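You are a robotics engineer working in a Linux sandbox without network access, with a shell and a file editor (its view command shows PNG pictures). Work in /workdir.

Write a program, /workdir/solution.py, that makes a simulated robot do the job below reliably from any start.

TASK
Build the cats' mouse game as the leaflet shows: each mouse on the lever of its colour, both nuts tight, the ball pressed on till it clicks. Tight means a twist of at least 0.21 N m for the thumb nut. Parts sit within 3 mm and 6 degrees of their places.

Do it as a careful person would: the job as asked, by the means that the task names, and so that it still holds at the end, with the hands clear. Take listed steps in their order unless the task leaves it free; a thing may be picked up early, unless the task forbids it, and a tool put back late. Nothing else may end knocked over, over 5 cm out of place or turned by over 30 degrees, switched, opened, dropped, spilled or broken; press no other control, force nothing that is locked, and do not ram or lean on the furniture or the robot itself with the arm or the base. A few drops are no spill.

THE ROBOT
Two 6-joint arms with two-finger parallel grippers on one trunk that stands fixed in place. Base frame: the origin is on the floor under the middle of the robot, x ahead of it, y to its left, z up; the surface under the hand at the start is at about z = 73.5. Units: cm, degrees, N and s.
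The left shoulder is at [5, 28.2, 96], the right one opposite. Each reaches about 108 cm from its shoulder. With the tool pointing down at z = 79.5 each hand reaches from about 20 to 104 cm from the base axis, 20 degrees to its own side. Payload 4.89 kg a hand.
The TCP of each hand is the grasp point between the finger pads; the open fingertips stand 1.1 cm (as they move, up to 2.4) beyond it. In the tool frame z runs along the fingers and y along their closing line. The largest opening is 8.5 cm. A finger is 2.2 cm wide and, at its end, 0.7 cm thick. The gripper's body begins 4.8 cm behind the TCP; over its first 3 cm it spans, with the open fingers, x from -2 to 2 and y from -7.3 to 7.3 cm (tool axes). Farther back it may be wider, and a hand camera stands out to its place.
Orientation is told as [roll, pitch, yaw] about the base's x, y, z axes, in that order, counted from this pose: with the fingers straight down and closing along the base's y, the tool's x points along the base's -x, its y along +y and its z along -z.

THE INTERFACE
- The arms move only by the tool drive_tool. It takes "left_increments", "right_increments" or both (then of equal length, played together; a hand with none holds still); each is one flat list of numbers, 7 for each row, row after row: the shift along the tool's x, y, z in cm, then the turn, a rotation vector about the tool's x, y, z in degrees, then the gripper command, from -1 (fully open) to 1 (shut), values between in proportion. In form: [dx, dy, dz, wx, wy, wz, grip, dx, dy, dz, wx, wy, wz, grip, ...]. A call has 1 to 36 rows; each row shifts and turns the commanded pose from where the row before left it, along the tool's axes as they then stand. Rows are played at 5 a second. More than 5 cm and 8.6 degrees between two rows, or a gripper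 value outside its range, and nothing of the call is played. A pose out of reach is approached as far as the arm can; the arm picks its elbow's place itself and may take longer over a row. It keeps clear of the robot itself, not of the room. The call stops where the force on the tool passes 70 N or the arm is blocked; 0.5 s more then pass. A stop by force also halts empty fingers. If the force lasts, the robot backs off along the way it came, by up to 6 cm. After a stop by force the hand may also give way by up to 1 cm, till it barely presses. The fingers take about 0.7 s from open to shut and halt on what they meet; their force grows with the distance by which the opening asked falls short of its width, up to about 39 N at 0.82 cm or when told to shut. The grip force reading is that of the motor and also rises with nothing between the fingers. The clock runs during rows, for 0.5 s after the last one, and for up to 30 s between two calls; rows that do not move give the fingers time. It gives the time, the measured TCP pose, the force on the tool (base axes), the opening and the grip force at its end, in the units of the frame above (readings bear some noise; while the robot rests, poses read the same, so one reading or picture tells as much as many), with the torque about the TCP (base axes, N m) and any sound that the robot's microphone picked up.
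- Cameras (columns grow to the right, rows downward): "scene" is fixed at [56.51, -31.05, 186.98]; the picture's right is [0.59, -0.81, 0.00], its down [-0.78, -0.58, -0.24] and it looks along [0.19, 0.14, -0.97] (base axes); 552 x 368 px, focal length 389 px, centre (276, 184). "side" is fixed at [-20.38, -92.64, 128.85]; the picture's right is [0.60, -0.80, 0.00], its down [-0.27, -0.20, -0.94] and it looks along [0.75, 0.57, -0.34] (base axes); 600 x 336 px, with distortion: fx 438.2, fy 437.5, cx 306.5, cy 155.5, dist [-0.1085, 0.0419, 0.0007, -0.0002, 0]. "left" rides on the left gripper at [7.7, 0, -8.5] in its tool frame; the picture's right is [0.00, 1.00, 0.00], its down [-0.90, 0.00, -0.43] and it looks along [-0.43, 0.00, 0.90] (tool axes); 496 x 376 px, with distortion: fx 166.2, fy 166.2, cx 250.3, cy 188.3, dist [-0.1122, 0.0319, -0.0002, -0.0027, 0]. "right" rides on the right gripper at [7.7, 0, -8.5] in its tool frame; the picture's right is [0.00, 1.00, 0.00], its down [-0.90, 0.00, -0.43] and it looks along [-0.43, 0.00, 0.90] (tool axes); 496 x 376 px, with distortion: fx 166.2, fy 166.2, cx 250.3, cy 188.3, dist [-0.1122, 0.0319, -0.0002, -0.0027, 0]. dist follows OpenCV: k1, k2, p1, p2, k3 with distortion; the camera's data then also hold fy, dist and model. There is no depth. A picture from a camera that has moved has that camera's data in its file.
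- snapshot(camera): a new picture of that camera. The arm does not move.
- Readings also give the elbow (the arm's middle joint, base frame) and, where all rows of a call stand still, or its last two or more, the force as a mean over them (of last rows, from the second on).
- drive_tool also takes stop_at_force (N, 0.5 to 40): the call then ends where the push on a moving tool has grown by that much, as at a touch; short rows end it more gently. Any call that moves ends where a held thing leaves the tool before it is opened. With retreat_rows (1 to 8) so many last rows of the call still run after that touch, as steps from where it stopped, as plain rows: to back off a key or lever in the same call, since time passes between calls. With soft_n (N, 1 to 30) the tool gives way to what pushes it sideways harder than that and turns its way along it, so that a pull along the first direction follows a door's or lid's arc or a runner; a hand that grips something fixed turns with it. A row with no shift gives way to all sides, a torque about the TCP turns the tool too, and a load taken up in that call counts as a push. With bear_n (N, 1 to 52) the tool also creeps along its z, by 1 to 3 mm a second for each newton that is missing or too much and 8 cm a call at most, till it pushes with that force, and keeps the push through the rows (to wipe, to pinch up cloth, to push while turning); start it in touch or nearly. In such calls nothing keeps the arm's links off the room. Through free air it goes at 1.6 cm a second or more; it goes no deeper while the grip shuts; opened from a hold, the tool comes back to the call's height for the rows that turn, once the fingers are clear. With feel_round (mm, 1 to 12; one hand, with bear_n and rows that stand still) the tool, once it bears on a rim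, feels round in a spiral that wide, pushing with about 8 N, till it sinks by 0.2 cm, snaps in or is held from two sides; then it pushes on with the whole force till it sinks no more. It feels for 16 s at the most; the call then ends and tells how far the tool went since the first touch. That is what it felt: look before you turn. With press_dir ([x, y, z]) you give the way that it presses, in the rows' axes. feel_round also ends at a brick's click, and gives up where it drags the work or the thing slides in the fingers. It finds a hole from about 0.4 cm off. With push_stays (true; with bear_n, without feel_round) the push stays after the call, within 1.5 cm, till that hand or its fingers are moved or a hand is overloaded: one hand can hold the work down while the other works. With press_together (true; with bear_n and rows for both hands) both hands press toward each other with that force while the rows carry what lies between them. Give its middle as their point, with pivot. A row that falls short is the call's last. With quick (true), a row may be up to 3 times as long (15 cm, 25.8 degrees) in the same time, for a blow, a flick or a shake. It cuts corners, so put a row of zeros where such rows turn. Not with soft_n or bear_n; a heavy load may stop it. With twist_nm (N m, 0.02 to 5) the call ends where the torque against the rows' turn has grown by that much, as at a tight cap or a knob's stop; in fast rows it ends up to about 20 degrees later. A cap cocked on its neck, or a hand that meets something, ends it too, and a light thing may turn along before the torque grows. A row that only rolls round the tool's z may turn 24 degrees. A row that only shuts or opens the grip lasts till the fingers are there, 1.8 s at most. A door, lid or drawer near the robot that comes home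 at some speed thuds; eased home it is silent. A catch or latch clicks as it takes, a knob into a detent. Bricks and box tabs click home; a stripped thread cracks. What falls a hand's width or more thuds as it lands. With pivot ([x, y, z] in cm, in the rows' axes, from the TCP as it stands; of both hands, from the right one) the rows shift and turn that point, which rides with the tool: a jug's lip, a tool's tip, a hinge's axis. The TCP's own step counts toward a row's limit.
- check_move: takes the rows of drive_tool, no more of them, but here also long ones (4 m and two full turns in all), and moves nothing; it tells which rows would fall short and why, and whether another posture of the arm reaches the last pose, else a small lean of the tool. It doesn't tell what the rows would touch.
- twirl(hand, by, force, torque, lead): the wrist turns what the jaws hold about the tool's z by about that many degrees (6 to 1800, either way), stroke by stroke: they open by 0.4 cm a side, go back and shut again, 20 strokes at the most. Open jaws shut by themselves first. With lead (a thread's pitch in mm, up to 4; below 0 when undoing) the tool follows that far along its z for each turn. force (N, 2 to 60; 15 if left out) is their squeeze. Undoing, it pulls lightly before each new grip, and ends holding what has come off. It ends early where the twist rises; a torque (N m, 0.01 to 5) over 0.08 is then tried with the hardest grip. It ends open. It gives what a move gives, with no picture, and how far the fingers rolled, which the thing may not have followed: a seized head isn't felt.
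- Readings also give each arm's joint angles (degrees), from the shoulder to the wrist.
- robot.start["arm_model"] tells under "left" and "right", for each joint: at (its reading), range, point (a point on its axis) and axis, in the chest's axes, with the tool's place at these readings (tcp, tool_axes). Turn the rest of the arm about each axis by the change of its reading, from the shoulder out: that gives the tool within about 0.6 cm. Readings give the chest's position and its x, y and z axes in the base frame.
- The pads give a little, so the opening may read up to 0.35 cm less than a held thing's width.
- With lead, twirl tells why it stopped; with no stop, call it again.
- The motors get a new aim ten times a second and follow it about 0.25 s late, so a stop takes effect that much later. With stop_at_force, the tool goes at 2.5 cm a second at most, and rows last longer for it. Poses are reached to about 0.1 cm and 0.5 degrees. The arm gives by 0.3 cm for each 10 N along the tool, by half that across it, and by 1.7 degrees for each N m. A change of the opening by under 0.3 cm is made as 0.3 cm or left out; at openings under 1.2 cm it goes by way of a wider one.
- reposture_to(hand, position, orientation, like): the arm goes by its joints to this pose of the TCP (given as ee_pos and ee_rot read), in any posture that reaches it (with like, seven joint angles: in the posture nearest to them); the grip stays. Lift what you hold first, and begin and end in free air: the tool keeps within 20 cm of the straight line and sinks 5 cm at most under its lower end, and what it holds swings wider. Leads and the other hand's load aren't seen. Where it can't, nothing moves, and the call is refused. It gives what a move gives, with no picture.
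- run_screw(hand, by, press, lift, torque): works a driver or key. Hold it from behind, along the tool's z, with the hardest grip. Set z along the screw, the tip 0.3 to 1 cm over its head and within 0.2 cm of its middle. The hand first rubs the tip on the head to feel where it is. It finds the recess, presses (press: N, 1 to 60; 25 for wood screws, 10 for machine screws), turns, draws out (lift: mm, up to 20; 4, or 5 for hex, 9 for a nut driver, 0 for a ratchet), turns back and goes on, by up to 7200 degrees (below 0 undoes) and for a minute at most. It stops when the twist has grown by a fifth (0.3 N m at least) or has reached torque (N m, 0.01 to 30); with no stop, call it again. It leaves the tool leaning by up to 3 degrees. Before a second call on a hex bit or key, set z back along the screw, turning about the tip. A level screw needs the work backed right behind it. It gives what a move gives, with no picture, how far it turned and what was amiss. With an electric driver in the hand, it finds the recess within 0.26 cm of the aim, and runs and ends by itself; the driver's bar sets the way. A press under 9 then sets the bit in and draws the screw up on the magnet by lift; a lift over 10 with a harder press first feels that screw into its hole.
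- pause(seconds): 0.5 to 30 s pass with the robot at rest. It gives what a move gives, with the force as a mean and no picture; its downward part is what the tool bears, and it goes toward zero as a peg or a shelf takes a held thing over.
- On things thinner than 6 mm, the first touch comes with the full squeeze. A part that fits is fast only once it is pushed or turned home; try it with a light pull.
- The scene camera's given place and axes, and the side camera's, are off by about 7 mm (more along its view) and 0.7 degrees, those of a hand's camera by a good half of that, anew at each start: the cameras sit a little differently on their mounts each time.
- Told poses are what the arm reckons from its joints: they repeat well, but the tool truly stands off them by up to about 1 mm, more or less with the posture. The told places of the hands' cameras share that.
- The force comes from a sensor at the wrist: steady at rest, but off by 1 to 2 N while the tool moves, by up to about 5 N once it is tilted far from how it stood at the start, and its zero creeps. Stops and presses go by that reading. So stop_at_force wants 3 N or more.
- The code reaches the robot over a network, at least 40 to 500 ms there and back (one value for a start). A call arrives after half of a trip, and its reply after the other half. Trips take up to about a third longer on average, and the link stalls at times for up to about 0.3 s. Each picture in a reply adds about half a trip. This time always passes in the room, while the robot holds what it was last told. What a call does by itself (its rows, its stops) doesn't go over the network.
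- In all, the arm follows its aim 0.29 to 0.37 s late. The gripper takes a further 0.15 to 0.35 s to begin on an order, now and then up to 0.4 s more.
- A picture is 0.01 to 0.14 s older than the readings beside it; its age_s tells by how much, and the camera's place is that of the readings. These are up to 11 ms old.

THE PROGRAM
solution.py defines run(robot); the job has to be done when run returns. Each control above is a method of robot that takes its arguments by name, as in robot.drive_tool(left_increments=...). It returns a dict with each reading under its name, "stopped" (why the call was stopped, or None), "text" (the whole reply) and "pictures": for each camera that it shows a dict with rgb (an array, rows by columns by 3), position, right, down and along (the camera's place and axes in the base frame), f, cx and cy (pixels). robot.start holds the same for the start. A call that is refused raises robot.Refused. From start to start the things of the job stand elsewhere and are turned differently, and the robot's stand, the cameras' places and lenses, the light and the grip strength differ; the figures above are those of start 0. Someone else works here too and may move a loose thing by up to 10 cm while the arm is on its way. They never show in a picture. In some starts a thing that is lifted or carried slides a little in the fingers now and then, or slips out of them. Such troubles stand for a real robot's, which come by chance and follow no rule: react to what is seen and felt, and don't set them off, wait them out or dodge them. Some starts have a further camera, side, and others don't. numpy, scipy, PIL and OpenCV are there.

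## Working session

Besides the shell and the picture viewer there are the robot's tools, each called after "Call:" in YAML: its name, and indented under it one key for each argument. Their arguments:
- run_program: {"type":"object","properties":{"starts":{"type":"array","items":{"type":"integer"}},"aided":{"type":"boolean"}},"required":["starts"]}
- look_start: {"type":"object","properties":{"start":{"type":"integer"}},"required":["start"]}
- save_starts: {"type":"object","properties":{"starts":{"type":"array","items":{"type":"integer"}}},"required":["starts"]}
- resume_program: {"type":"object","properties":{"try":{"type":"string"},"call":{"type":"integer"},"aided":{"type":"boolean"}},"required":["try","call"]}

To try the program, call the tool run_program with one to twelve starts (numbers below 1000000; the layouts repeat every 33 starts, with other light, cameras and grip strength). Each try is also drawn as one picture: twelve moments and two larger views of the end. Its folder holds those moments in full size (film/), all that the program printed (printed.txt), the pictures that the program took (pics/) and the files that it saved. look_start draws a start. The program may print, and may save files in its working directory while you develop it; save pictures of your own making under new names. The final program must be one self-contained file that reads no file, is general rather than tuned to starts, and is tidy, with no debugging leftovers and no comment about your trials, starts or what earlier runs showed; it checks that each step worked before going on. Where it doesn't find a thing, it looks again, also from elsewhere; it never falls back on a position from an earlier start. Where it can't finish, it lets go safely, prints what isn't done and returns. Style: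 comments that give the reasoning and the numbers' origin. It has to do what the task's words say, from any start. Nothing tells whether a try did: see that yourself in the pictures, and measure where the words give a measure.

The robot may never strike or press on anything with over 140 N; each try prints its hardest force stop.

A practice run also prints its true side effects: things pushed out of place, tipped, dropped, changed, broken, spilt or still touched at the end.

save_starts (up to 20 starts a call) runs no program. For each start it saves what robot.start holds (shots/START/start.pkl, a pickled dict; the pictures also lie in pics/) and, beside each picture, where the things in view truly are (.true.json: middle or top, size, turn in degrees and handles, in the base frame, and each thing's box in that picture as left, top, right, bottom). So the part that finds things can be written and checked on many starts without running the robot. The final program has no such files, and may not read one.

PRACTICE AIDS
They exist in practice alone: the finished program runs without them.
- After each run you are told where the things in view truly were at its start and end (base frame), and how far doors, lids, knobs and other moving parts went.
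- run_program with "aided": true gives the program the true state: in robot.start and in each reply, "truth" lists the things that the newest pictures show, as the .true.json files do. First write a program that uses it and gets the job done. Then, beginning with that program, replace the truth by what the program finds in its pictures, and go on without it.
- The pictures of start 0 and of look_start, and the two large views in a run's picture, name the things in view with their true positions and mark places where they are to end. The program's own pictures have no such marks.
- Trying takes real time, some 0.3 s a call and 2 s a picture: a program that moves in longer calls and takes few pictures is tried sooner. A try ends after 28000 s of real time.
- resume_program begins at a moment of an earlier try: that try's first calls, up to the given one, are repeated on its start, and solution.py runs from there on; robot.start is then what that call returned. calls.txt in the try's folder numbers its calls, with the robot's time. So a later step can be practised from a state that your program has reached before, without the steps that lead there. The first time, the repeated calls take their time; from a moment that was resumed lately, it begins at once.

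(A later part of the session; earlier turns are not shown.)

```bash
cd /workdir; cat src/70_hands.py
```

```text
# ----------------------------------------------------------------------------------------------
# Handling: looking, taking and setting down.
# ----------------------------------------------------------------------------------------------

TOUCH = 4  # N; the force reading is off by 1 to 2 N while the tool moves
# How far a part may be off where it was taken, and how far it may slide and swing between the pads.
GRIPPED = (0.06, 0.04, 0.06, 0.3, 0.6, 0.3)
SLID, SWUNG = (0.5, 0.04, 0.5, 0.3, 0.6, 0.3), (0.5, 0.04, 0.5, 0.5, 8, 0.5)


class Setback(Exception):
    """Something did not go as planned, and the step is to be tried again."""


class Hands:
    def __init__(self, robot):
        self.robot, self.scene = robot, Scene()
        self.arms = [Arm(robot, "left"), Arm(robot, "right")]
        # The part in the working hand, the move that it was taken for, and its width in the grip.
        self.held, self.move, self.width = None, None, 0
        self.last, self.attempt, self.undone = None, 0, 0  # the part lifted last, and two counts

    def load(self, arm):
        return self.held if self.held and arm is self.move.arm else None

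    def nearest(self, point):
        return min(self.arms, key=lambda arm: arm.posture(pose(point, DOWN))[0])

    def park(self, arm):
        """Beside the robot and short of the table, the hand is out of the other one's way."""
        home = tool_pose((48, 46 * arm.side, 106))
        if apart(arm.aim, home)[0] > 2:
            self.fly(arm, home)

    def travel(self, arm, goal):
        self.park(next(other for other in self.arms if other is not arm))
        self.fly(arm, goal)

    def route(self, arm, goal):
        """The way across to over the goal. It keeps a held part low and, where it can, off the
        game and away from the table's edge: what slips out shall not fall far or be hard to get."""
        scene, ground, start, load = self.scene, Ground(self.scene), arm.aim, self.load(arm)
        points = np.vstack(hand_points(round(max(arm.asked, arm.opening), 1)))[::3]
        if load:
            points = np.r_[points, apply(load.T, load.shape.cloud[::2])]

        def lack(T):
            links = np.array(arm.posture(T)[2])
            return max(ground.lack(apply(T, points)), 6 - ground.gap(links, 5), 0)

        def inboard(T):
            past = scene.past_side(np.r_[apply(T, points), np.array(arm.posture(T)[2]) + 5 * Y])
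            return arm.within_reach(shifted(T, -max(past - 1.5, 0) * Y))

        def way(bend, share):
            """Bent aside by so much at that share of its length; never steeper than 3 in 2."""
            path = [start, *line(start, goal, 3.0)]
            out = np.interp(np.linspace(0, 1, len(path)), (0, share, 1), (0, bend, 0))
            aside = unit(np.cross((goal - start)[:3, 3], Z))
            path = [shifted(T, k * aside + (min(start[2, 3], goal[2, 3]) - T[2, 3]) * Z)
                    for T, k in zip(path, out)]
            gone = np.r_[0, np.cumsum([sum(apart(a, b) / np.array((1, 3)))
                                       for a, b in zip(path, path[1:])])]
            slope = 1.5 * np.maximum(abs(gone - gone[:, None]) - 4, 0)
            for _ in range(3):  # raised, a pose may be out of reach, and drawn in it may be too low
                path = [inboard(T) for T in path]
                tops = np.array([T[2, 3] + lack(T) for T in path])
                tops[[0, -1]] = np.maximum(tops[[0, -1]], (start[2, 3], goal[2, 3]))
                path = [shifted(T, (z - T[2, 3]) * Z) for T, z in zip(path, (tops - slope).max(1))]
            spots = np.array([T[:3, 3] for T in path])
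            risk = (spots[:, 2] - BOARD + 8 * np.array([scene.over_base(p, 1) for p in spots])
                    + (40 * scene.peril(load, spots) if load else 0))
            return risk[1:] @ np.diff(gone), [arm.within_reach(T) for T in path]

        far = load and np.linalg.norm((goal - start)[:2, 3]) > 10
        bends = product((-12, -8, -4, 4, 8, 12), (0.35, 0.65)) if far else ()
        return min((way(*bend) for bend in ((0, 0.5), *bends)), key=lambda entry: entry[0])[1]

    def fly(self, arm, goal):
        """Goes up, across and down."""
        if self.scene.base.T is None:  # the first looks are all taken from above the post's height
            arm.go(goal, goal)
            return
        across = self.route(arm, goal)
        # The arm lags and would cut the corners, so it waits there.
        up, down = ([arm.within_reach(T) for T in line(a, b, 3.0)] if apart(a, b)[0] > 0.5 else []
                    for a, b in ((arm.aim, across[0]), (across[-1], goal)))
        stopped = arm.go(*up, *up[-1:], *across, *across[-1:] * bool(down), *down, step=4.9)
        self.check_hold(arm)
        if stopped or apart(arm.tool, arm.within_reach(goal))[0] > 3:
            raise Setback(f"the {arm.name} arm did not get where it should")

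    def check_hold(self, arm):
        part, gone = self.load(arm), "left the tool" in (arm.reply["stopped"] or "")
        if part and (gone or arm.opening < part.kind.thinnest - 0.55):
            part.T, part.held, self.held = arm.tool @ part.T, False, None
            part.T[2, 3] = BOARD + 1
            arm.grip(min(self.move.wide, self.move.release))  # they may have shut on the game
            raise Setback(f"the {part.name} is not in the fingers")
        if part and abs(arm.opening - self.width) > 0.5:
            self.width = arm.opening
            raise Setback(f"the {part.name} has turned in the fingers")

    def look_at(self, arm, point, earlier=(), distance=17, but=None):
        """Takes a picture of the point, from a side that the earlier views leave open."""
        ground, options = Ground(self.scene), []
        covers = [b for b in self.scene.bodies(but, near=point, radius=12) if not b.held]
        around = point + 1.2 * ring(8) + 0.5 * Z
        sight = turn(X, -8) @ Z  # just ahead of the fingers
        for lean, yaw, more in product((0, 15, 30, 45), range(-120, 121, 30), (0, 5, 11)):
            R = turn(Y, -lean) @ turn(Z, yaw) @ DOWN
            tool = pose(point - R @ apply(MOUNT, (distance + more) * sight), R)
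            eye, (stretch, roll, _) = (tool @ MOUNT)[:3, 3], arm.posture(tool)
            parallax = min([50, *(angle(eye - point, v.eye[:3, 3] - point) for v in earlier)])
            cost = more / 8 + lean / 50 - parallax / 15 + apart(tool, arm.aim)[1] / 200
            cost += 3 * sum(hidden(around, eye, b.shape, b.T, 0).mean() for b in covers)
            cost += 500 * max(stretch - STRETCH, 0) + 50 * (abs(roll) > 160)
            cost += self.scene.chance.uniform(0, min(self.attempt, 2))  # after a setback, from elsewhere
            options.append((cost, tool))
        tools = [arm.within_reach(tool) for _, tool in sorted(options, key=lambda entry: entry[0])]
        high = arm.within_reach(shifted(tools[0], 20 * Z))
        arm.asked = OPEN
        self.travel(arm, next((T for T in tools if ground.room(arm, T, OPEN, 1.6) > 2
                               and T[2, 3] > BOARD + 7.5), high))
        return arm.look()

    def survey(self):
        """Pictures of all that the arms can reach: a near row leaning forward, then a far one."""
        views = []
        for arm in self.arms:
            arm.asked = OPEN
            # The forearm runs 13 outboard of the hand, and on the left a tall cabinet stands near.
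            outer, inner = (39, 2) if arm.side > 0 else (-62, -14)
            for x, y, z, pitch in [*((68, y, 97, -12) for y in np.linspace(outer, inner, 3)),
                                   *((80, y, 99, 0) for y in np.linspace(inner, outer, 4))]:
                # After a setback the pictures are taken from a little elsewhere.
                inward = self.scene.chance.uniform(0, 4 * min(self.attempt, 2))
                self.travel(arm, tool_pose((x, y - arm.side * inward, z), (0, pitch, 0)))
                views.append(arm.look())
        return views

    def first_look(self):
        """Finds the base, learns from it how the cameras sit, and finds the parts."""
        views = self.survey()
        if not self.scene.find_base(views):
            self.scene.base.T = None
            raise Setback("the base was not found")
        x, y, _ = self.scene.base.T[:3, 3]
        for arm in self.arms[::-1]:
            for angles in (0, 0, 65), (0, -35, 0), (0, 0, -65):
                place = (min(x - 9, 79), arm.side * max(arm.side * (y + 2), -2), 99)
                self.travel(arm, tool_pose(place, angles))
                views.append(arm.look())
        self.scene.calibrate(views)
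        self.scene.find_parts(views)

    def inspect(self, part):
        """Close looks from different sides tell just how a loose part lies."""
        for _ in range(3):
            if part.T is None:
                self.scene.find_again(self.survey())
            if part.T is None:
                break
            point, arm, views = part.centre, self.nearest(part.centre), []
            for _ in range(2 + part.astray):
                views.append(self.look_at(arm, point, views, but=part))
            if self.scene.over_base(point):
                self.scene.find_base_near(views)
            if self.scene.find_near(part, views) and np.linalg.norm(part.centre - point) < 3:
                if part.sort == "mouse" and part.lean < 5:
                    part.T = facing(part, views)
                return views
        raise Setback(f"the {part.name} was not found")

    def take(self, part, move, views):
        """Takes the part as planned, after a last look from just above it."""
        arm, grip = move.arm, inv(part.T) @ move.start @ move.grip
        self.move, part.missed = move, part.missed + 1
        views = ([v for v in views if v.camera is arm.camera]
                 or [self.look_at(arm, part.centre, but=part)])
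        closing = (part.T @ grip)[:3, 1]
        back = RISE * unit(Z - closing * closing[2])
        arm.asked = move.wide
        self.travel(arm, shifted(part.T @ grip, back))
        arm.grip(move.wide)
        views.append(arm.look())
        slack = (0.3, 0.3, 0.02, 0.2, 0.2, 3) if part.flat else (0.3, 0.3, 0.3, 4, 4, 4)
        body, _ = self.scene.judge(part, part.T, views, slack, (2, 1.2, 0.8))
        # Only its edges count here: in the hand's shadow the colour is lost.
        merit = self.scene.judge(part, body.T, views[-1:], ARM_SLACK, (1.2,))[0].support
        if part.sort == "mouse" and part.lean < 5:
            body.T = facing(body, views)
        log("take", part.name, arm.name, "angles", angles_of(body.T @ grip), "shift", body.T[:3, 3] - part.T[:3, 3], f"{apart(body.T, part.T)[1]:.1f}deg merit {merit:.2f}")  # DBG
        if merit < 0.5 or apart(body.T, part.T)[0] > 0.6 or apart(body.T, part.T)[1] > 15:
            raise Setback(f"the {part.name} is not where it was")
        tool = body.T @ grip
        self.close_on(part, move, tool, back)
        # What lies on the game may be caught in it, and the game must not come up with it.
        if part is not self.scene.base and self.scene.over_base(tool[:3, 3]):
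            gap = Ground(self.scene).gap(apply(body.T, part.shape.cloud), 0.2)
            if arm.go(shifted(arm.aim, (1.5 - min(gap, 0)) * Z), step=0.3, stop_at_force=6):
                self.check_hold(arm)
                arm.go(tool)
                self.release(arm, move.wide)
                raise Setback(f"the {part.name} is caught")
        self.last, part.missed = part, 0
        if part is not self.scene.base:
            self.draw_in(arm, part)

    def draw_in(self, arm, part):
        """Brings a part that was taken near the table's edge inward, low and slowly, before it is
        lifted: if it slipped out over the edge, it would be lost."""
        scene, ground, start = self.scene, Ground(self.scene), arm.aim
        cloud, middle = apply(start @ part.T, part.shape.cloud), apply(start @ part.T, part.kind.middle)
        # Risks are summed over rows; lifting it and getting away takes some 10.
        least, path = 10 * scene.peril(part, middle), []
        for way in ring(24) if least > 1 else ():
            shifts = [k * way for k in range(15) if arm.reaches(shifted(start, k * way + RISE * Z))]
            room = [min(ground.gap(cloud + shift, 0.4), ground.room(arm, shifted(start, shift), self.width))
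                    for shift in shifts]
            lifts = np.maximum.accumulate(0.6 - np.array(room + room[-1:]))[1:]  # a step ahead
            risk = 0
            for k, (shift, lift) in enumerate(takewhile(lambda entry: entry[1] < 4, zip(shifts, lifts))):
                risk += scene.peril(part, middle + shift, max(lift, 0)) + 0.05
                if risk + 10 * scene.peril(part, middle + shift) < least:
                    least = risk + 10 * scene.peril(part, middle + shift)
                    path = [shifted(start, s + max(z, 0.6) * Z) for s, z in zip(shifts[:k + 1], lifts)]
        if path:
            log("   draw in", path[-1][:3, 3] - start[:3, 3], round(least, 2), round(10 * scene.peril(part, middle), 2))  # DBG
            arm.go(path[0], *path, step=1.5)
            self.check_hold(arm)

    def close_on(self, part, move, tool, back):
        """Brings the open hand to the tool pose, against the direction `back`, and grips."""
        arm = move.arm
        arm.go(shifted(tool, back * 0.9))
        stopped = arm.go(tool, step=0.5, stop_at_force=TOUCH)
        if stopped and apart(arm.tool, tool)[0] > 0.25:
            arm.go(shifted(tool, back))
            raise Setback(f"the fingers met something beside the {part.name}")
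        # A hard grip would squeeze the ball's bore oval, and then it would not go on its pin.
        width = move.width - 0.3 * part.kind.soft
        arm.grip(width if part.kind.soft else 0)
        log("   width", arm.opening, move.width, "off", (inv(arm.tool) @ tool)[:3, 3], rotvec((inv(arm.tool) @ tool)[:3, :3]), "F", arm.read("ft_force"), stopped)  # DBG
        if abs(width - arm.opening) > 0.4:
            arm.grip(move.wide)
            arm.go(shifted(tool, back))
            raise Setback(f"the {part.name} was not gripped as planned")
        # The pads centre the part; along them it is off by as much as the arm fell short.
        part.T = pose((inv(arm.tool) @ tool)[:3, 3] * (1, 0, 1)) @ inv(move.grip)
        self.held, self.move, self.width, part.held = part, move, arm.opening, True

    def in_hand(self, view):
        """Where the held part is in the fingers: as it was taken, unless it has slid."""
        part, others = self.held, self.scene.bodies(self.held, near=view.tool[:3, 3], radius=10)
        # The squeezed ball looks farther off than it is. Hanging straight, it can only slide along z.
        scale = (0.02, 1, 1, 1, 1, 1) if part.kind.soft else 1
        fits = []
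        # A freer fit always matches a little better, so it has to be better by a clear margin.
        for slack, margin in (GRIPPED, 0), (SLID, 0.15), (SWUNG, 0.25):
            body = Body(part.shape, part.T, np.multiply(slack, scale), True, part)
            fit([body], [view], others, (8, 5, 3, 2, 1) if margin else (2, 1.5, 1))
            fits.append((body.support - margin, body))
        taken, best = fits[0][1], max(fits, key=lambda entry: entry[0])[1]
        if max(body.support for _, body in fits) < 0.35:
            raise Setback(f"the {part.name} is not seen in the fingers")
        if best is not taken:
            log("   SLID", (best.T - part.T)[:3, 3], rotvec(best.T[:3, :3] @ part.T[:3, :3].T), np.array([b.support for _, b in fits]))  # DBG
            part.T = best.T
        return Body(part.shape, part.T, taken.slack, True, part)

    def hand_over(self):
        """The other hand takes the held part over in the air."""
        part, first, second = self.held, self.move, self.move.then
        giver, taker = first.arm, second.arm
        self.travel(giver, first.goal @ first.grip)
        self.in_hand(giver.look())
        tool = giver.tool @ part.T @ inv(first.goal) @ second.start @ second.grip
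        back, taker.asked = -RISE * tool[:3, 2], second.wide
        log("   hand over", giver.name, giver.tool[:3, 3], angles_of(giver.tool), tool[:3, 3], angles_of(tool))  # DBG
        self.fly(taker, shifted(tool, 2 * back))
        taker.grip(second.wide)
        self.close_on(part, second._replace(start=second.goal), tool, back)
        self.move = self.move._replace(wide=second.release)
        giver.grip(first.release)
        giver.go(shifted(giver.aim, -2 * RISE * giver.aim[:3, 2]), step=1.5)

    def release(self, arm, opening, rise=RISE):
        part, self.held = self.held, None
        part.T, part.held = arm.tool @ part.T, False
        arm.grip(opening)
        arm.go(arm.within_reach(shifted(arm.aim, rise * Z)), step=1.5)

    def set_down(self, place):
        """Lowers the held part till it touches; returns how far over the place that was."""
        arm, tool = self.move.arm, place @ inv(self.held.T)
        self.travel(arm, shifted(tool, RISE * Z))
        arm.go(shifted(tool, -0.6 * Z), step=0.5, stop_at_force=TOUCH)
        self.check_hold(arm)
        log("   set down", arm.tool[:3, 3] - tool[:3, 3], bool(arm.reply["stopped"]))  # DBG
        return arm.tool[2, 3] - tool[2, 3]

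    def put_back(self):
        self.set_down(self.move.start)
        self.release(self.move.arm, self.move.wide)

    def shift(self, part, move, views):
        """Moves a part to a free spot."""
        self.take(part, move, views)
        if move.then:
            self.hand_over()
        if self.set_down(self.move.goal) < 1:
            self.release(self.move.arm, self.move.release)
        else:  # something has been put there meanwhile
            self.put_back()
            self.scene.find_again(self.survey())

    def nudge(self, part):
        """Slides a part that cannot be gripped a little way, with the shut fingertips on its top."""
        plan = plan_nudge(self.scene, self.arms, part)
        log("nudge", part.name, plan and (plan[0].name, plan[1][:3, 3], angles_of(plan[1]), plan[2]))  # DBG
        if plan:
            arm, tool, shift = plan
            arm.asked = 0
            self.travel(arm, shifted(tool, RISE * Z))
            arm.grip(0)
            arm.go(shifted(tool, -0.5 * Z), step=0.3, stop_at_force=TOUCH)
            log("   touch", arm.tool[:3, 3] - tool[:3, 3], arm.read("ft_force"))  # DBG
            arm.go(shifted(arm.tool, -0.15 * Z))  # the arm gives 0.3 for 10 N: this adds 5 N
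            log("   press", arm.tool[:3, 3] - tool[:3, 3], arm.read("ft_force"))  # DBG
            arm.go(shifted(arm.aim, shift), step=0.3, stop_at_force=12)
            log("   slid", arm.tool[:3, 3] - tool[:3, 3], arm.read("ft_force"), arm.reply["stopped"])  # DBG
            arm.go(shifted(arm.aim, RISE * Z), step=1.5)
            part.T, part.missed = shifted(part.T, shift / 2), 0
        return bool(plan)

    def holds_on(self, part, keep_clear=()):
        """Looks at a loose part; returns the views and the holds on it. If there are none, room is
        made: a loose neighbour is moved, or the part is nudged, or the last step is taken back."""
        scene, nudges = self.scene, 0

        def holds(*without, daring=False):
            return Holds(self.arms, part.kind, [part.T], Ground(scene, part, *without), daring=daring)

        for _ in range(12):
            views = self.inspect(part)
            log("holds", part.name, part.centre, apply(inv(scene.base.T), part.centre), f"merit {part.merit:.2f} lean {part.lean:.0f} flat {part.flat}")  # DBG
            if part.missed > 2 and self.nudge(part):  # it may lie otherwise than it seems to
                continue
            take = holds()
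            if take.hands():
                return views, take
            near = scene.bodies(part, scene.base, *scene.built, *keep_clear, near=part.centre,
                                radius=10) if len(keep_clear) < 3 else []
            in_way = [other for other in near if holds(other).hands()]
            take = holds(daring=True)
            if take.hands() and not in_way:
                return views, take
            undoable = list(takewhile(lambda other: other.sort != "nut", scene.built[::-1]))
            if in_way or holds(*near, daring=True).hands():
                cloud = apply(part.T, part.shape.cloud)
                self.put_aside(max(in_way or near, key=lambda other: depth_in(cloud, other).max()),
                               (*keep_clear, part))
            elif nudges < 4 and self.nudge(part):
                nudges += 1
            elif (part.astray and self.undone < len(STEPS)
                  and holds(*near, *undoable, daring=True).hands()):
                self.undone, other = self.undone + 1, scene.built.pop()
                self.put_aside(other, (*keep_clear, part))
            else:
                break
        raise Setback(f"the fingers have no room at the {part.name}")

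    def put_aside(self, part, keep_clear=()):
        views, take = self.holds_on(part, keep_clear)
        move = plan_rest(self.scene, Ground(self.scene, part, extra=keep_clear), part, take)
        if not move:
            raise Setback(f"there is no free spot for the {part.name}")
        self.shift(part, move, views)
```

```bash
cd /workdir; cat src/60_plan.py src/65_steps.py
```

```text
# ----------------------------------------------------------------------------------------------
# Planning: which hand takes a part how, so that it can also put it where it is to go.
# ----------------------------------------------------------------------------------------------

RISE = 5.0  # this far over its hold on a loose part the hand is clear of it


def surface(corners, step):
    """Points about a step apart all over a convex solid."""
    points = [corners]
    for a, b, c in corners[ConvexHull(corners).simplices]:
        n = int(max(np.linalg.norm(v) for v in (a - b, b - c, c - a)) / step * 1.5) + 1
        points.append([(i * a + j * b + (n - i - j) * c) / n
                       for i in range(n + 1) for j in range(n + 1 - i)])
    points = np.vstack(points)
    kept = np.unique(np.round(points / step), axis=0, return_index=True)[1]
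    return np.r_[corners, points[kept]]


@lru_cache(maxsize=None)
def hand_points(opening):
    """Points on the fingers, and on the rest of the hand."""
    solids = gripper(opening).corners + HAND_BACK.corners
    return (np.vstack([surface(c, 0.35) for c in solids[:2]]),
            np.vstack([surface(c, 1.0) for c in solids[2:]]))


class Ground:
    """The height of everything, seen from above. A hand that is clear of it can go straight up."""

    CELL, LOW, HIGH = 0.2, np.array((36, -96)), np.array((128, 92))

    def __init__(self, scene, *but, extra=()):
        self.grid = np.moveaxis(np.mgrid[self.LOW[0]:self.HIGH[0]:self.CELL,
                                         self.LOW[1]:self.HIGH[1]:self.CELL, 0:1], 0, -1)[:, :, 0]
        # The leaflet, the tallest thing at the back, is 27 high.
        self.top = np.where(scene.at_back(self.grid), TABLE + 28, scene.floor(self.grid))
        self.scene, self.top, self.widened = scene, self.top.astype(np.float32), {}
        for body in (*scene.bodies(*but), *extra):
            if not body.held:
                self.add(body)

    def cells(self, points):
        cells = np.round((points[..., :2] - self.LOW) / self.CELL).astype(int)
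        return tuple(np.moveaxis(np.clip(cells, 0, np.array(self.top.shape) - 1), -1, 0))

    def add(self, body):
        for (planes, _, _), corners in zip(body.shape.solids, body.shape.corners):
            i, j = self.cells(apply(body.T, corners))
            window = np.s_[i.min():i.max() + 1, j.min():j.max() + 1]
            normals = planes[:, :3] @ body.T[:3, :3].T
            room = 0.05 - planes[:, 3] - (self.grid[window] - body.T[:3, 3]) @ normals.T
            limit = room / (normals[:, 2] + 1e-9)
            rising = normals[:, 2] + 1e-9 > 0
            top, bottom = limit[..., rising].min(-1), limit[..., ~rising].max(-1)
            self.top[window] = np.maximum(self.top[window], np.where(top > bottom, top - 0.05, 0))

    def highest(self, points, within):
        if within not in self.widened:
            size = 2 * round(abs(within) / self.CELL) + 1
            form = cv2.getStructuringElement(cv2.MORPH_ELLIPSE if size < 12 else cv2.MORPH_RECT,
                                             (size, size))
            self.widened[within] = (cv2.dilate if within > 0 else cv2.erode)(self.top, form)
        return self.widened[within][self.cells(points)]

    def gap(self, points, within):
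        """How far the points can sink before they meet what lies within that distance of them."""
        return np.min(points[:, 2] - self.highest(points, within))

    def lack(self, points):
        """How much higher the points have to be to travel. A loose part may be anywhere by now,
        and none is over 5.6 high."""
        return max(1 - self.gap(points, 2.4), BOARD + 6.6 - points[:, 2].min())

    def room(self, arm, tool, opening, wary=0.0):
        """How far the hand can sink, keeping 0.1 cm under the fingers and 0.6 under the rest."""
        fingers, rest = hand_points(round(opening, 1))
        rest, links = apply(tool, rest), np.array(arm.posture(tool)[2])
        if self.scene.past_side(np.r_[rest, links + 5 * Y]) > 0:  # the links are 5 in radius
            return -99
        return min(self.gap(apply(tool, fingers), 0.2 + wary) - 0.1,
                   self.gap(rest, 0.8 + wary) - 0.6, self.gap(links, 5) - 5.5)


@lru_cache(maxsize=None)
def grips_of(kind):
    """Tool poses in the part's frame, with the widths there and a cost for a hold that is
    shallow, far from the middle or from underneath."""
    tools, widths, costs = [], [], []
    for point, closing, width in kind.grips:
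        for side, tilt, depth in product((closing, -closing), range(-180, 180, 5), kind.depths):
            along = turn(side, tilt) @ (X if closing[2] else -Z)
            R = np.array([np.cross(side, along), side, along]).T
            tools.append(pose(point - (finger_reach(width) - depth) * along, R))
            widths.append(width)
            costs.append(0.8 * (max(kind.depths) - depth) / np.ptp(kind.depths) + (along[2] > 0.51)
                         + 0.4 * np.linalg.norm(np.subtract(point, kind.grips[0][0])))
    return np.array(tools), np.array(widths), np.array(costs)


def depth_in_hand(points, tool, opening):
    return max(depth_in(points, Body(shape, tool)).max() for shape in (gripper(opening), HAND_BACK))


@lru_cache(maxsize=None)
def fits(kind, g):
    """Whether in grip g nothing but the pads touches the part."""
    tools, widths, _ = grips_of(kind)
    return depth_in_hand(kind.shape.cloud, tools[g], widths[g] + 0.2) < 0.1


class Holds:
    """The ways in which the hands can hold a part at one of some poses, and rise from there.

    Fingers close level, or nearly so, with room to spare. If need be, `daring` also allows holds
    that close on a slope or come very near other things.
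    """

    def __init__(self, arms, kind, poses, ground, rise=RISE, steepest=56, daring=False):
        self.arms, self.kind, self.ground, self.checked = arms, kind, ground, {}
        self.grips, self.widths, _ = grips_of(kind)
        # How much wider than the part the hand opens, its added margin, and what that costs.
        self.openings = [(1.6, 0.4, 0), (1.2, 0, 0.4), (0.6, 0, 1)] + [(0.4, -0.15, 2)] * daring
        self.poses = np.reshape(np.array(poses)[:, None] @ kind.same, (-1, 4, 4))
        self.tools = self.poses[:, None] @ self.grips
        tilt = np.degrees(np.arccos(np.clip(-self.tools[..., 2, 2], -1, 1)))
        yaw = np.degrees(np.arctan2(-self.tools[..., 0, 1], self.tools[..., 1, 1]))
        usable = ((tilt <= steepest) & (abs(yaw) < 170)
                  & (abs(self.tools[..., 2, 1]) < (0.75 if daring else 0.26)))
        tools = self.tools[usable]
        raised = tools + pose(rise * Z) - np.eye(4)
        self.costs = np.full((len(arms), *usable.shape), np.inf)
        for costs, arm in zip(self.costs, arms):
            stretch, roll, _ = arm.posture(tools)
            stretch = np.maximum(stretch, arm.posture(raised)[0])
            cost = (tilt[usable] / 40 + (roll / 150) ** 2 + 25 * np.maximum(stretch - 0.965, 0)
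                    + 6 * abs(tools[:, 2, 1]))
            for T in arm.shunned:
                cost += 1.5 * np.exp(-np.sum(((tools - T)[:, :3] / (0.5, 0.5, 0.5, 3)) ** 2, (1, 2)))
            costs[usable] = np.where((stretch < STRETCH) & (abs(roll) < 160), cost, np.inf)
        self.bounds = self.costs.min(1)

    def hands(self):
        """The arms that have any hold here."""
        return [arm for a, arm in enumerate(self.arms)
                if any(self.best(a, g)[0] < np.inf for g in np.argsort(self.bounds[a]))]

    def best(self, a, g):
        """For arm a and grip g: the cost, the part's pose and the opening to come or go with."""
        if (a, g) not in self.checked:
            best, arm, width = (np.inf, None, None), self.arms[a], self.widths[g]
            for k in np.argsort(self.costs[a, :, g]):
                cost, tool = self.costs[a, k, g], self.tools[k, g]
                if cost >= best[0] or not fits(self.kind, g):
                    break
                if self.ground.room(arm, tool, width, self.openings[-1][1]) < 0:
                    continue
                for spare, wary, penalty in self.openings:
                    if (cost + penalty < best[0]
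                            and self.ground.room(arm, tool, width + spare, wary) >= 0):
                        best = cost + penalty, self.poses[k], width + spare
            self.checked[a, g] = best
        return self.checked[a, g]

    def choices(self, a):
        """Those of arm a's holds that differ clearly: grip, cost, the part's pose, opening."""
        shallow, found = grips_of(self.kind)[2], {}
        for g in np.argsort(self.bounds[a] + shallow):
            rough = tuple(np.round(self.grips[g][:3] / (0.3, 0.3, 0.3, 3)).ravel())
            cost, *rest = (np.inf,) if rough in found else self.best(a, g)
            if cost < np.inf:
                found[rough] = g, cost + shallow[g], *rest
        return list(found.values())


# wide and release are the openings at start and goal; `then` is a move of the other hand, which
# takes the part over at the goal.
Move = namedtuple("Move", "cost arm grip width start wide goal release then", defaults=[None])


def plan_move(take, put):
    """The cheapest move from one Holds to another, or None."""
    shallow = grips_of(take.kind)[2]
    bounds, best = take.bounds + put.bounds + shallow, None
    for a, g in zip(*np.unravel_index(np.argsort(bounds, axis=None), bounds.shape)):
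        if bounds[a, g] >= (best.cost if best else np.inf):
            break
        end = put.best(a, g)
        if end[0] < np.inf:
            start = take.best(a, g)
            cost = start[0] + end[0] + shallow[g]
            if cost < (best.cost if best else np.inf):
                best = Move(cost, take.arms[a], take.grips[g], take.widths[g], *start[1:], *end[1:])
    return best


def free_spots(scene, ground, part, rest):
    """For each spot where the part can rest so: its poses there, and how crowded they are."""
    spots = scene.board.T[:3, 3] + np.mgrid[-20:18:2.0, -64:65:2.0, 0:1].reshape(3, -1).T
    spots[:, 2] = scene.floor(spots)
    poses = np.array([pose(rot=turn(Z, yaw)) @ rest for yaw in part.kind.yaws(rest, 15)])
    crowding = []
    for T in poses:
        points = apply(T, part.shape.cloud[::3]) + spots[:, None]
        free = ((ground.highest(points, 1.6).max(1) < spots[:, 2] + 0.1)
                & (ground.highest(points, -1.0).min(1) > spots[:, 2] - 0.1)
                & (ground.highest(points, -3.0).min(1) > TABLE - 0.1))
        crowded = sum(ground.highest(points, r).max(1) > BOARD + 0.3 for r in (3, 4.5, 6))
        crowding.append(np.where(free, crowded, np.inf))
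    return [(pose(spot) @ poses[row == row.min()], row.min())
            for spot, row in zip(spots, np.transpose(crowding)) if row.min() < np.inf]


def best_spots(spots, arm):
    """The poses at the spots, those first that are roomy and well within the arm's reach."""
    def drawback(spot):
        place = spot[0][0, :3, 3]
        return spot[1] + abs(place[1]) / 30 + 25 * max(arm.posture(pose(place, DOWN))[0], 0.9)

    return [poses for poses, _ in sorted(spots, key=drawback)]


def plan_rest(scene, ground, part, take, onward=None):
    """The best move that stands the part upright on a free spot, if at all possible on one from
    which it can go on to the Holds `onward`. Failing that, it is laid where it can be stood up."""
    upright, *others = (rest for rest, _ in part.rests)
    move = plan_spot(scene, ground, part, upright, take, onward)
    if not move and part.kind.long:
        move = plan_handover(scene, ground, part, take)
    spots = [] if move or part.kind.long else free_spots(scene, ground, part, upright)
    onward = Holds(take.arms, part.kind, np.vstack(
        [best_spots(spots, arm)[0] for arm in take.arms]), ground) if spots else None
    for rest in others:
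        move = move or plan_spot(scene, ground, part, rest, take, onward)
    return move


def plan_spot(scene, ground, part, rest, take, onward):
    spots, crews = free_spots(scene, ground, part, rest), [h.hands() for h in (take, onward) if h]
    if not spots or not all(crews):
        return None
    places = np.array([poses[0][:3, 3] for poses, _ in spots])
    aim = np.mean([h.poses[0, :3, 3] for h in (take, onward) if h], axis=0)
    drawback = (np.linalg.norm(places - aim, axis=1) / 30 + 4 * scene.peril(part, places)
                + [0.8 * crowded for _, crowded in spots])
    # The spots are tried in the order of a rough guess, with the hand straight down on them.
    tools = np.array([pose(place + 3 * Z, DOWN) for place in places])
    guess = drawback + sum(25 * np.maximum(np.min([arm.posture(tools)[0] for arm in crew], 0), 0.96)
                           for crew in crews)
    at, best = partial(Holds, take.arms, part.kind, ground=ground), None
    for count in range(20):
        k = np.argmin(guess)
        guess += 1.5 * (np.linalg.norm(places - places[k], axis=1) < 7)
        here = at(spots[k][0])
        move = plan_move(take, here)
        then = move and onward and plan_move(at([move.goal]), onward)
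        if move and onward and not then:  # the part's turn there is then chosen for the way on
            then = plan_move(here, onward)
            suited = then and plan_move(take, at([then.start]))
            move, then = (suited, then) if suited else (move, None)
        if move:
            cost = move.cost + drawback[k] + (2 * then.cost if then else 50 * bool(onward))
            if not best or cost < best.cost:
                best = move._replace(cost=cost)
        if count > 3 and best and best.cost < 50:
            break
    return best


def plan_handover(scene, ground, part, take):
    """A move that turns a long part over, or up, by passing it from one hand to the other."""
    kind, grips, pairs = part.kind, take.grips, []
    spots = free_spots(scene, ground, part, kind.rests[0][0])
    for a, (giver, taker) in enumerate((take.arms, take.arms[::-1])):
        puts = next(filter(None, (Holds([taker], kind, poses, ground).choices(0)
                                  for poses in best_spots(spots, taker)[:12])), [])
        for (g, cost, *start), (h, more, *end), S in product(take.choices(a), puts, kind.same):
            A, B = grips[g], S @ grips[h]
            spread = angle(A[:3, 2], B[:3, 2])
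            if 80 < spread < 130 and np.linalg.norm(apply(A, 2 * Z) - apply(B, 2 * Z)) > 4.5:
                first = Move(cost + more + abs(spread - 90) / 20, giver, A, take.widths[g], *start,
                             None, take.widths[g] + 1.6)
                pairs.append((first, Move(0, taker, grips[h], take.widths[h], S,
                                          take.widths[h] + 2.4, *end)))
    moves = []
    for first, second in sorted(pairs, key=lambda pair: pair[0].cost)[:400]:
        points = apply(second.start @ second.grip, np.vstack(hand_points(round(second.wide, 1))))
        if len(moves) < 400 and depth_in_hand(points, first.grip, first.release) < -1:
            moves += meetings(scene, ground, kind, first, second)
    return min(moves, key=lambda move: move.cost, default=None)


def meetings(scene, ground, kind, first, second):
    """The two moves joined, at each pose in the air where the hands can meet in a V."""
    A, B = first.grip, second.start @ second.grip
    up, left = -unit(A[:3, 2] + B[:3, 2]), first.arm.side * unit(B[:3, 2] - A[:3, 2])
    for y, pitch, yaw in product(range(-24, 25, 8), (0, -25), (0, -25, 25)):
        R = turn(Z, yaw) @ turn(Y, pitch) @ np.array([np.cross(left, up), left, up])
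        T = pose((scene.board.T[0, 3] - 11, y, 0) - R @ (A + B)[:3, 3] / 2, R)
        hands = (first.arm, T @ A, first.release), (second.arm, T @ B, second.wide)
        lift = max(ground.lack(apply(T, kind.shape.cloud)),
                   *(4 - ground.room(*hand, wary=1.6) for hand in hands))
        tools = [(arm, shifted(tool, lift * Z - back * tool[:3, 2]))
                 for arm, tool, _ in hands for back in (0, 2 * RISE)]
        if all(arm.reaches(tool) and abs(angles_of(tool)[1]) < 70 for arm, tool in tools):
            cost = ((lift - BOARD) / 10 + scene.over_base(T[:3, 3], 2) + (abs(yaw) - pitch) / 200
                    + sum((arm.posture(tool)[1] / 200) ** 2 for arm, tool in tools))
            T = shifted(T, lift * Z)
            yield first._replace(cost=first.cost + cost, goal=T,
                                 then=second._replace(start=T @ second.start))


def plan_nudge(scene, arms, part):
    """How the shut fingertips, pressed on a part, can slide it to where it has more room:
    the arm, the tool's pose at the touch and the shift; or None."""
    ground, full, points = Ground(scene, part), Ground(scene), apply(part.T, part.shape.cloud)

    def hemmed(shift, within):
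        return np.clip(ground.highest(points + shift, within) - points[:, 2], 0, 2).mean()

    shifts = []
    for way in ring(16):
        for length in np.arange(1, 13) / 2:
            shift = length * way
            if (hemmed(shift, 0.05) > hemmed(0 * X, 0.05) + 0.02
                    or ground.highest(points + shift, -3.0).min() < TABLE - 0.1):
                break
            if length in (1.5, 3, 4.5, 6):
                free = Holds(arms, part.kind, [shifted(part.T, shift)], ground).hands()
                shifts.append((sum(hemmed(shift, r) for r in (1.6, 3, 4.5)) + length / 20
                               + 3 * (not free), shift))
    tools = []
    for lean, yaw in product((0 * X, *20 * ring(8), *40 * ring(8)), (0, 45, -45, 90, -90, 135, -135)):
        tool = turned(tool_pose(part.centre + finger_reach(0) * Z, (0, 0, yaw)), lean, part.centre)
        tools.append(shifted(tool, -full.gap(apply(tool, hand_points(0)[0]), 0.05) * Z))
    for (_, shift), tool, arm in product(sorted(shifts, key=lambda entry: entry[0]), tools, arms):
        path = [shifted(tool, share * shift - 0.3 * Z) for share in (0, 1, 0.33, 0.67)]
        if all(arm.reaches(shifted(T, RISE * Z)) and ground.room(arm, T, 0) >= 0 for T in path):
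            return arm, tool, shift
    return None
# ----------------------------------------------------------------------------------------------
# The leaflet's steps 2 to 10.
# ----------------------------------------------------------------------------------------------

# at: the part's origin on the base; entry: how far above that it first meets its peg or slot.
Step = namedtuple("Step", "sort colour at entry")

STEPS = [
    *(Step("lever", colour, (AXLE_X + 1.3, y, 2.82), 1.9) for colour, y in LANES.items()),
    Step("keeper", "brown", (AXLE_X, MIDDLE, 5.3), 1.5),
    *(Step("mouse", colour, (STUD_X, y, 4.02), 1.5) for colour, y in LANES.items()),
    *(Step("block", "white", (STUD_X, y, 4.18), 7.8) for y in ENDS),
    Step("wall", "white", (WALL_X, MIDDLE, 4.18), 0.8),
    Step("lid", "cheese", (STUD_X, MIDDLE, 7.58), 2.25),
    *(Step("nut", "brass", (STUD_X, y, 9.18), 1.0) for y in ENDS),
    *(Step("drum", colour, (*POST, 3.4 + 4 * k), 17.4 - 4 * k)
      for k, colour in enumerate(("beige", "teal", "beige", "teal"))),
    Step("ball", "pink", (*POST, 20.5), 1.2),
]
```

```bash
cd /workdir; cut -c1-220 runs/034_start37/log.txt | head -90; ls runs/034_start37
```

```text
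[43] ===== surveyed ('', '') t=83
[43] ===== step ('lever', 'red') t=83
[48] holds pink ball [ 72.03 -16.5   76.85] [-16.63 -18.39   2.44] merit 0.78 lean 0 flat True
[54] take pink ball left angles [ -0.02   0.04 -29.98] shift [ 0.06  0.07 -0.02] 0.0deg merit 0.95
[58]    width 3.8 4.0 off [ 0.   -0.04  0.06] [-0.08  0.14 -0.02] F [ 0.3 -0.3  0.6] None
[58]    draw in [5.54 2.3  1.85] 1.23 1.89
[61]    set down [ 0.05  0.05 -0.65] False
[67] holds white block [74.39 19.74 77.13] [-14.28  17.84   2.74] merit 0.96 lean 0 flat True
[70] take white block left angles [ 0.01  0.01 -0.23] shift [-0.    0.01  0.02] 0.0deg merit 0.95
[73]    width 5.6 5.6 off [ 0.03  0.02 -0.01] [-0.11  0.01 -0.27] F [-0.8  0.5  0.3] None
[75]    set down [-0.01 -0.08 -0.55] False
[81] holds cheese lid [72.08  1.36 75.03] [-16.59  -0.54   0.63] merit 0.93 lean 0 flat True
[84] take cheese lid left angles [  0.67   0.17 -90.09] shift [0.02 0.02 0.01] 0.5deg merit 0.95
[87]    width 5.6 5.6 off [ 0.04  0.02 -0.01] [-0.07  0.27 -0.21] F [-0.5  0.   1. ] None
[89] SETBACK the cheese lid is not in the fingers
[93] base [88.68  1.91 74.5 ] [-0.1  -0.14 -0.17] [0.8]
[93] ===== step ('lever', 'red') t=250
[103] holds cheese lid [72.04  1.35 75.02] [-16.64  -0.61   0.56] merit 0.95 lean 0 flat True
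[106] take cheese lid left angles [-0.44  0.05 89.29] shift [ 0.02 -0.02  0.01] 0.3deg merit 0.95
[109]    width 5.6 5.6 off [0.01 0.01 0.01] [ 0.24  0.25 -0.09] F [ 0.3  0.  -0.1] None
[110] !!!! stopped stopped in row 31 (left hand): the arm was blocked (forearm on something outside); the commanded pose is now the measured one
[110] !!!! the left forearm leant on something, up to 89 N stopped in row 31 (left hand): the arm was blocked (forearm on something outside); the commanded pose is now the measured one
[110] SETBACK the left arm did not get where it should
[112]    set down [-0.09  0.06 -0.01] True
[118] base [88.71  1.96 74.52] [ 0.15 -0.19  0.04] [0.81]
[118] ===== step ('lever', 'red') t=318
[128] holds cheese lid [71.91  1.47 75.01] [-16.79  -0.48   0.55] merit 0.97 lean 0 flat True
[131] take cheese lid left angles [  0.41   0.2  -90.45] shift [0.03 0.   0.01] 0.3deg merit 0.95
[134]    width 5.6 5.6 off [ 0.01 -0.02  0.04] [-0.21  0.1  -0.15] F [-1.3  0.5  2.2] None
[135] !!!! stopped stopped in row 31 (left hand): the arm was blocked; the commanded pose is now the measured one
[135] !!!! the left forearm leant on something, up to 72 N stopped in row 31 (left hand): the arm was blocked; the commanded pose is now the measured one
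[135] SETBACK the left arm did not get where it should
[136] !!!! the left forearm leant on something, up to 7 N None
[137]    set down [0.11 0.06 0.01] True
[143] base [88.7   1.92 74.5 ] [-0.07 -0.14 -0.13] [0.8]
[143] ===== step ('lever', 'red') t=387
[153] holds cheese lid [72.03  1.52 75.01] [-16.67  -0.44   0.54] merit 0.91 lean 0 flat True
[156] take cheese lid left angles [-0.02  0.05 89.58] shift [ 0.01 -0.02  0.01] 0.0deg merit 0.95
[159]    width 5.6 5.6 off [ 0.03 -0.03 -0.04] [0.12 0.05 0.12] F [-0.4  0.3 -0.4] None
[160] !!!! stopped stopped in row 31 (left hand): the arm was blocked (forearm on something outside); the commanded pose is now the measured one
[160] !!!! the left forearm leant on something, up to 64 N stopped in row 31 (left hand): the arm was blocked (forearm on something outside); the commanded pose is now the measured one
[160] SETBACK the left arm did not get where it should
[161] !!!! the left forearm leant on something, up to 5 N None
[162]    set down [0.04 0.04 0.01] True
[168] base [88.7   1.95 74.48] [-0.03 -0.19 -0.08] [0.8]
[168] ===== step ('lever', 'red') t=453
[178] holds cheese lid [72.03  1.58 75.02] [-16.66  -0.39   0.59] merit 0.93 lean 0 flat True
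[181] take cheese lid left angles [  0.66   0.21 -90.21] shift [0.02 0.03 0.01] 0.5deg merit 0.98
[184]    width 5.6 5.6 off [-0.09 -0.08  0.05] [ 0.04 -0.09 -0.09] F [-0.3  0.   2. ] None
[185] SETBACK the cheese lid has turned in the fingers
[186] SETBACK the cheese lid has turned in the fingers
[188]    set down [0.15 0.13 5.34] True
[194] base [ 81.31 -10.21  74.36] [-0.85 -0.5  31.4 ] [0.18 0.4  0.28 0.23 0.24 0.27]
[223] base [75.83 -2.46 74.39] [-0.41 -0.14 27.47] [0.25 0.3  0.27 0.38 0.25 0.25]
[223] SETBACK the base was not where it had been
[228] base [ 83.95 -10.58  74.22] [-0.89 -0.03 10.88] [0.23 0.29 0.21 0.29 0.2  0.2 ]
[257] base [75.7  -2.28 74.28] [-0.96  1.81 28.5 ] [0.25 0.31 0.27 0.24 0.27 0.38]
[257] SETBACK the base was not where it had been
calls.txt
film
film.png
log.txt
marks.pkl
pics
printed.txt
solution.py
views
```

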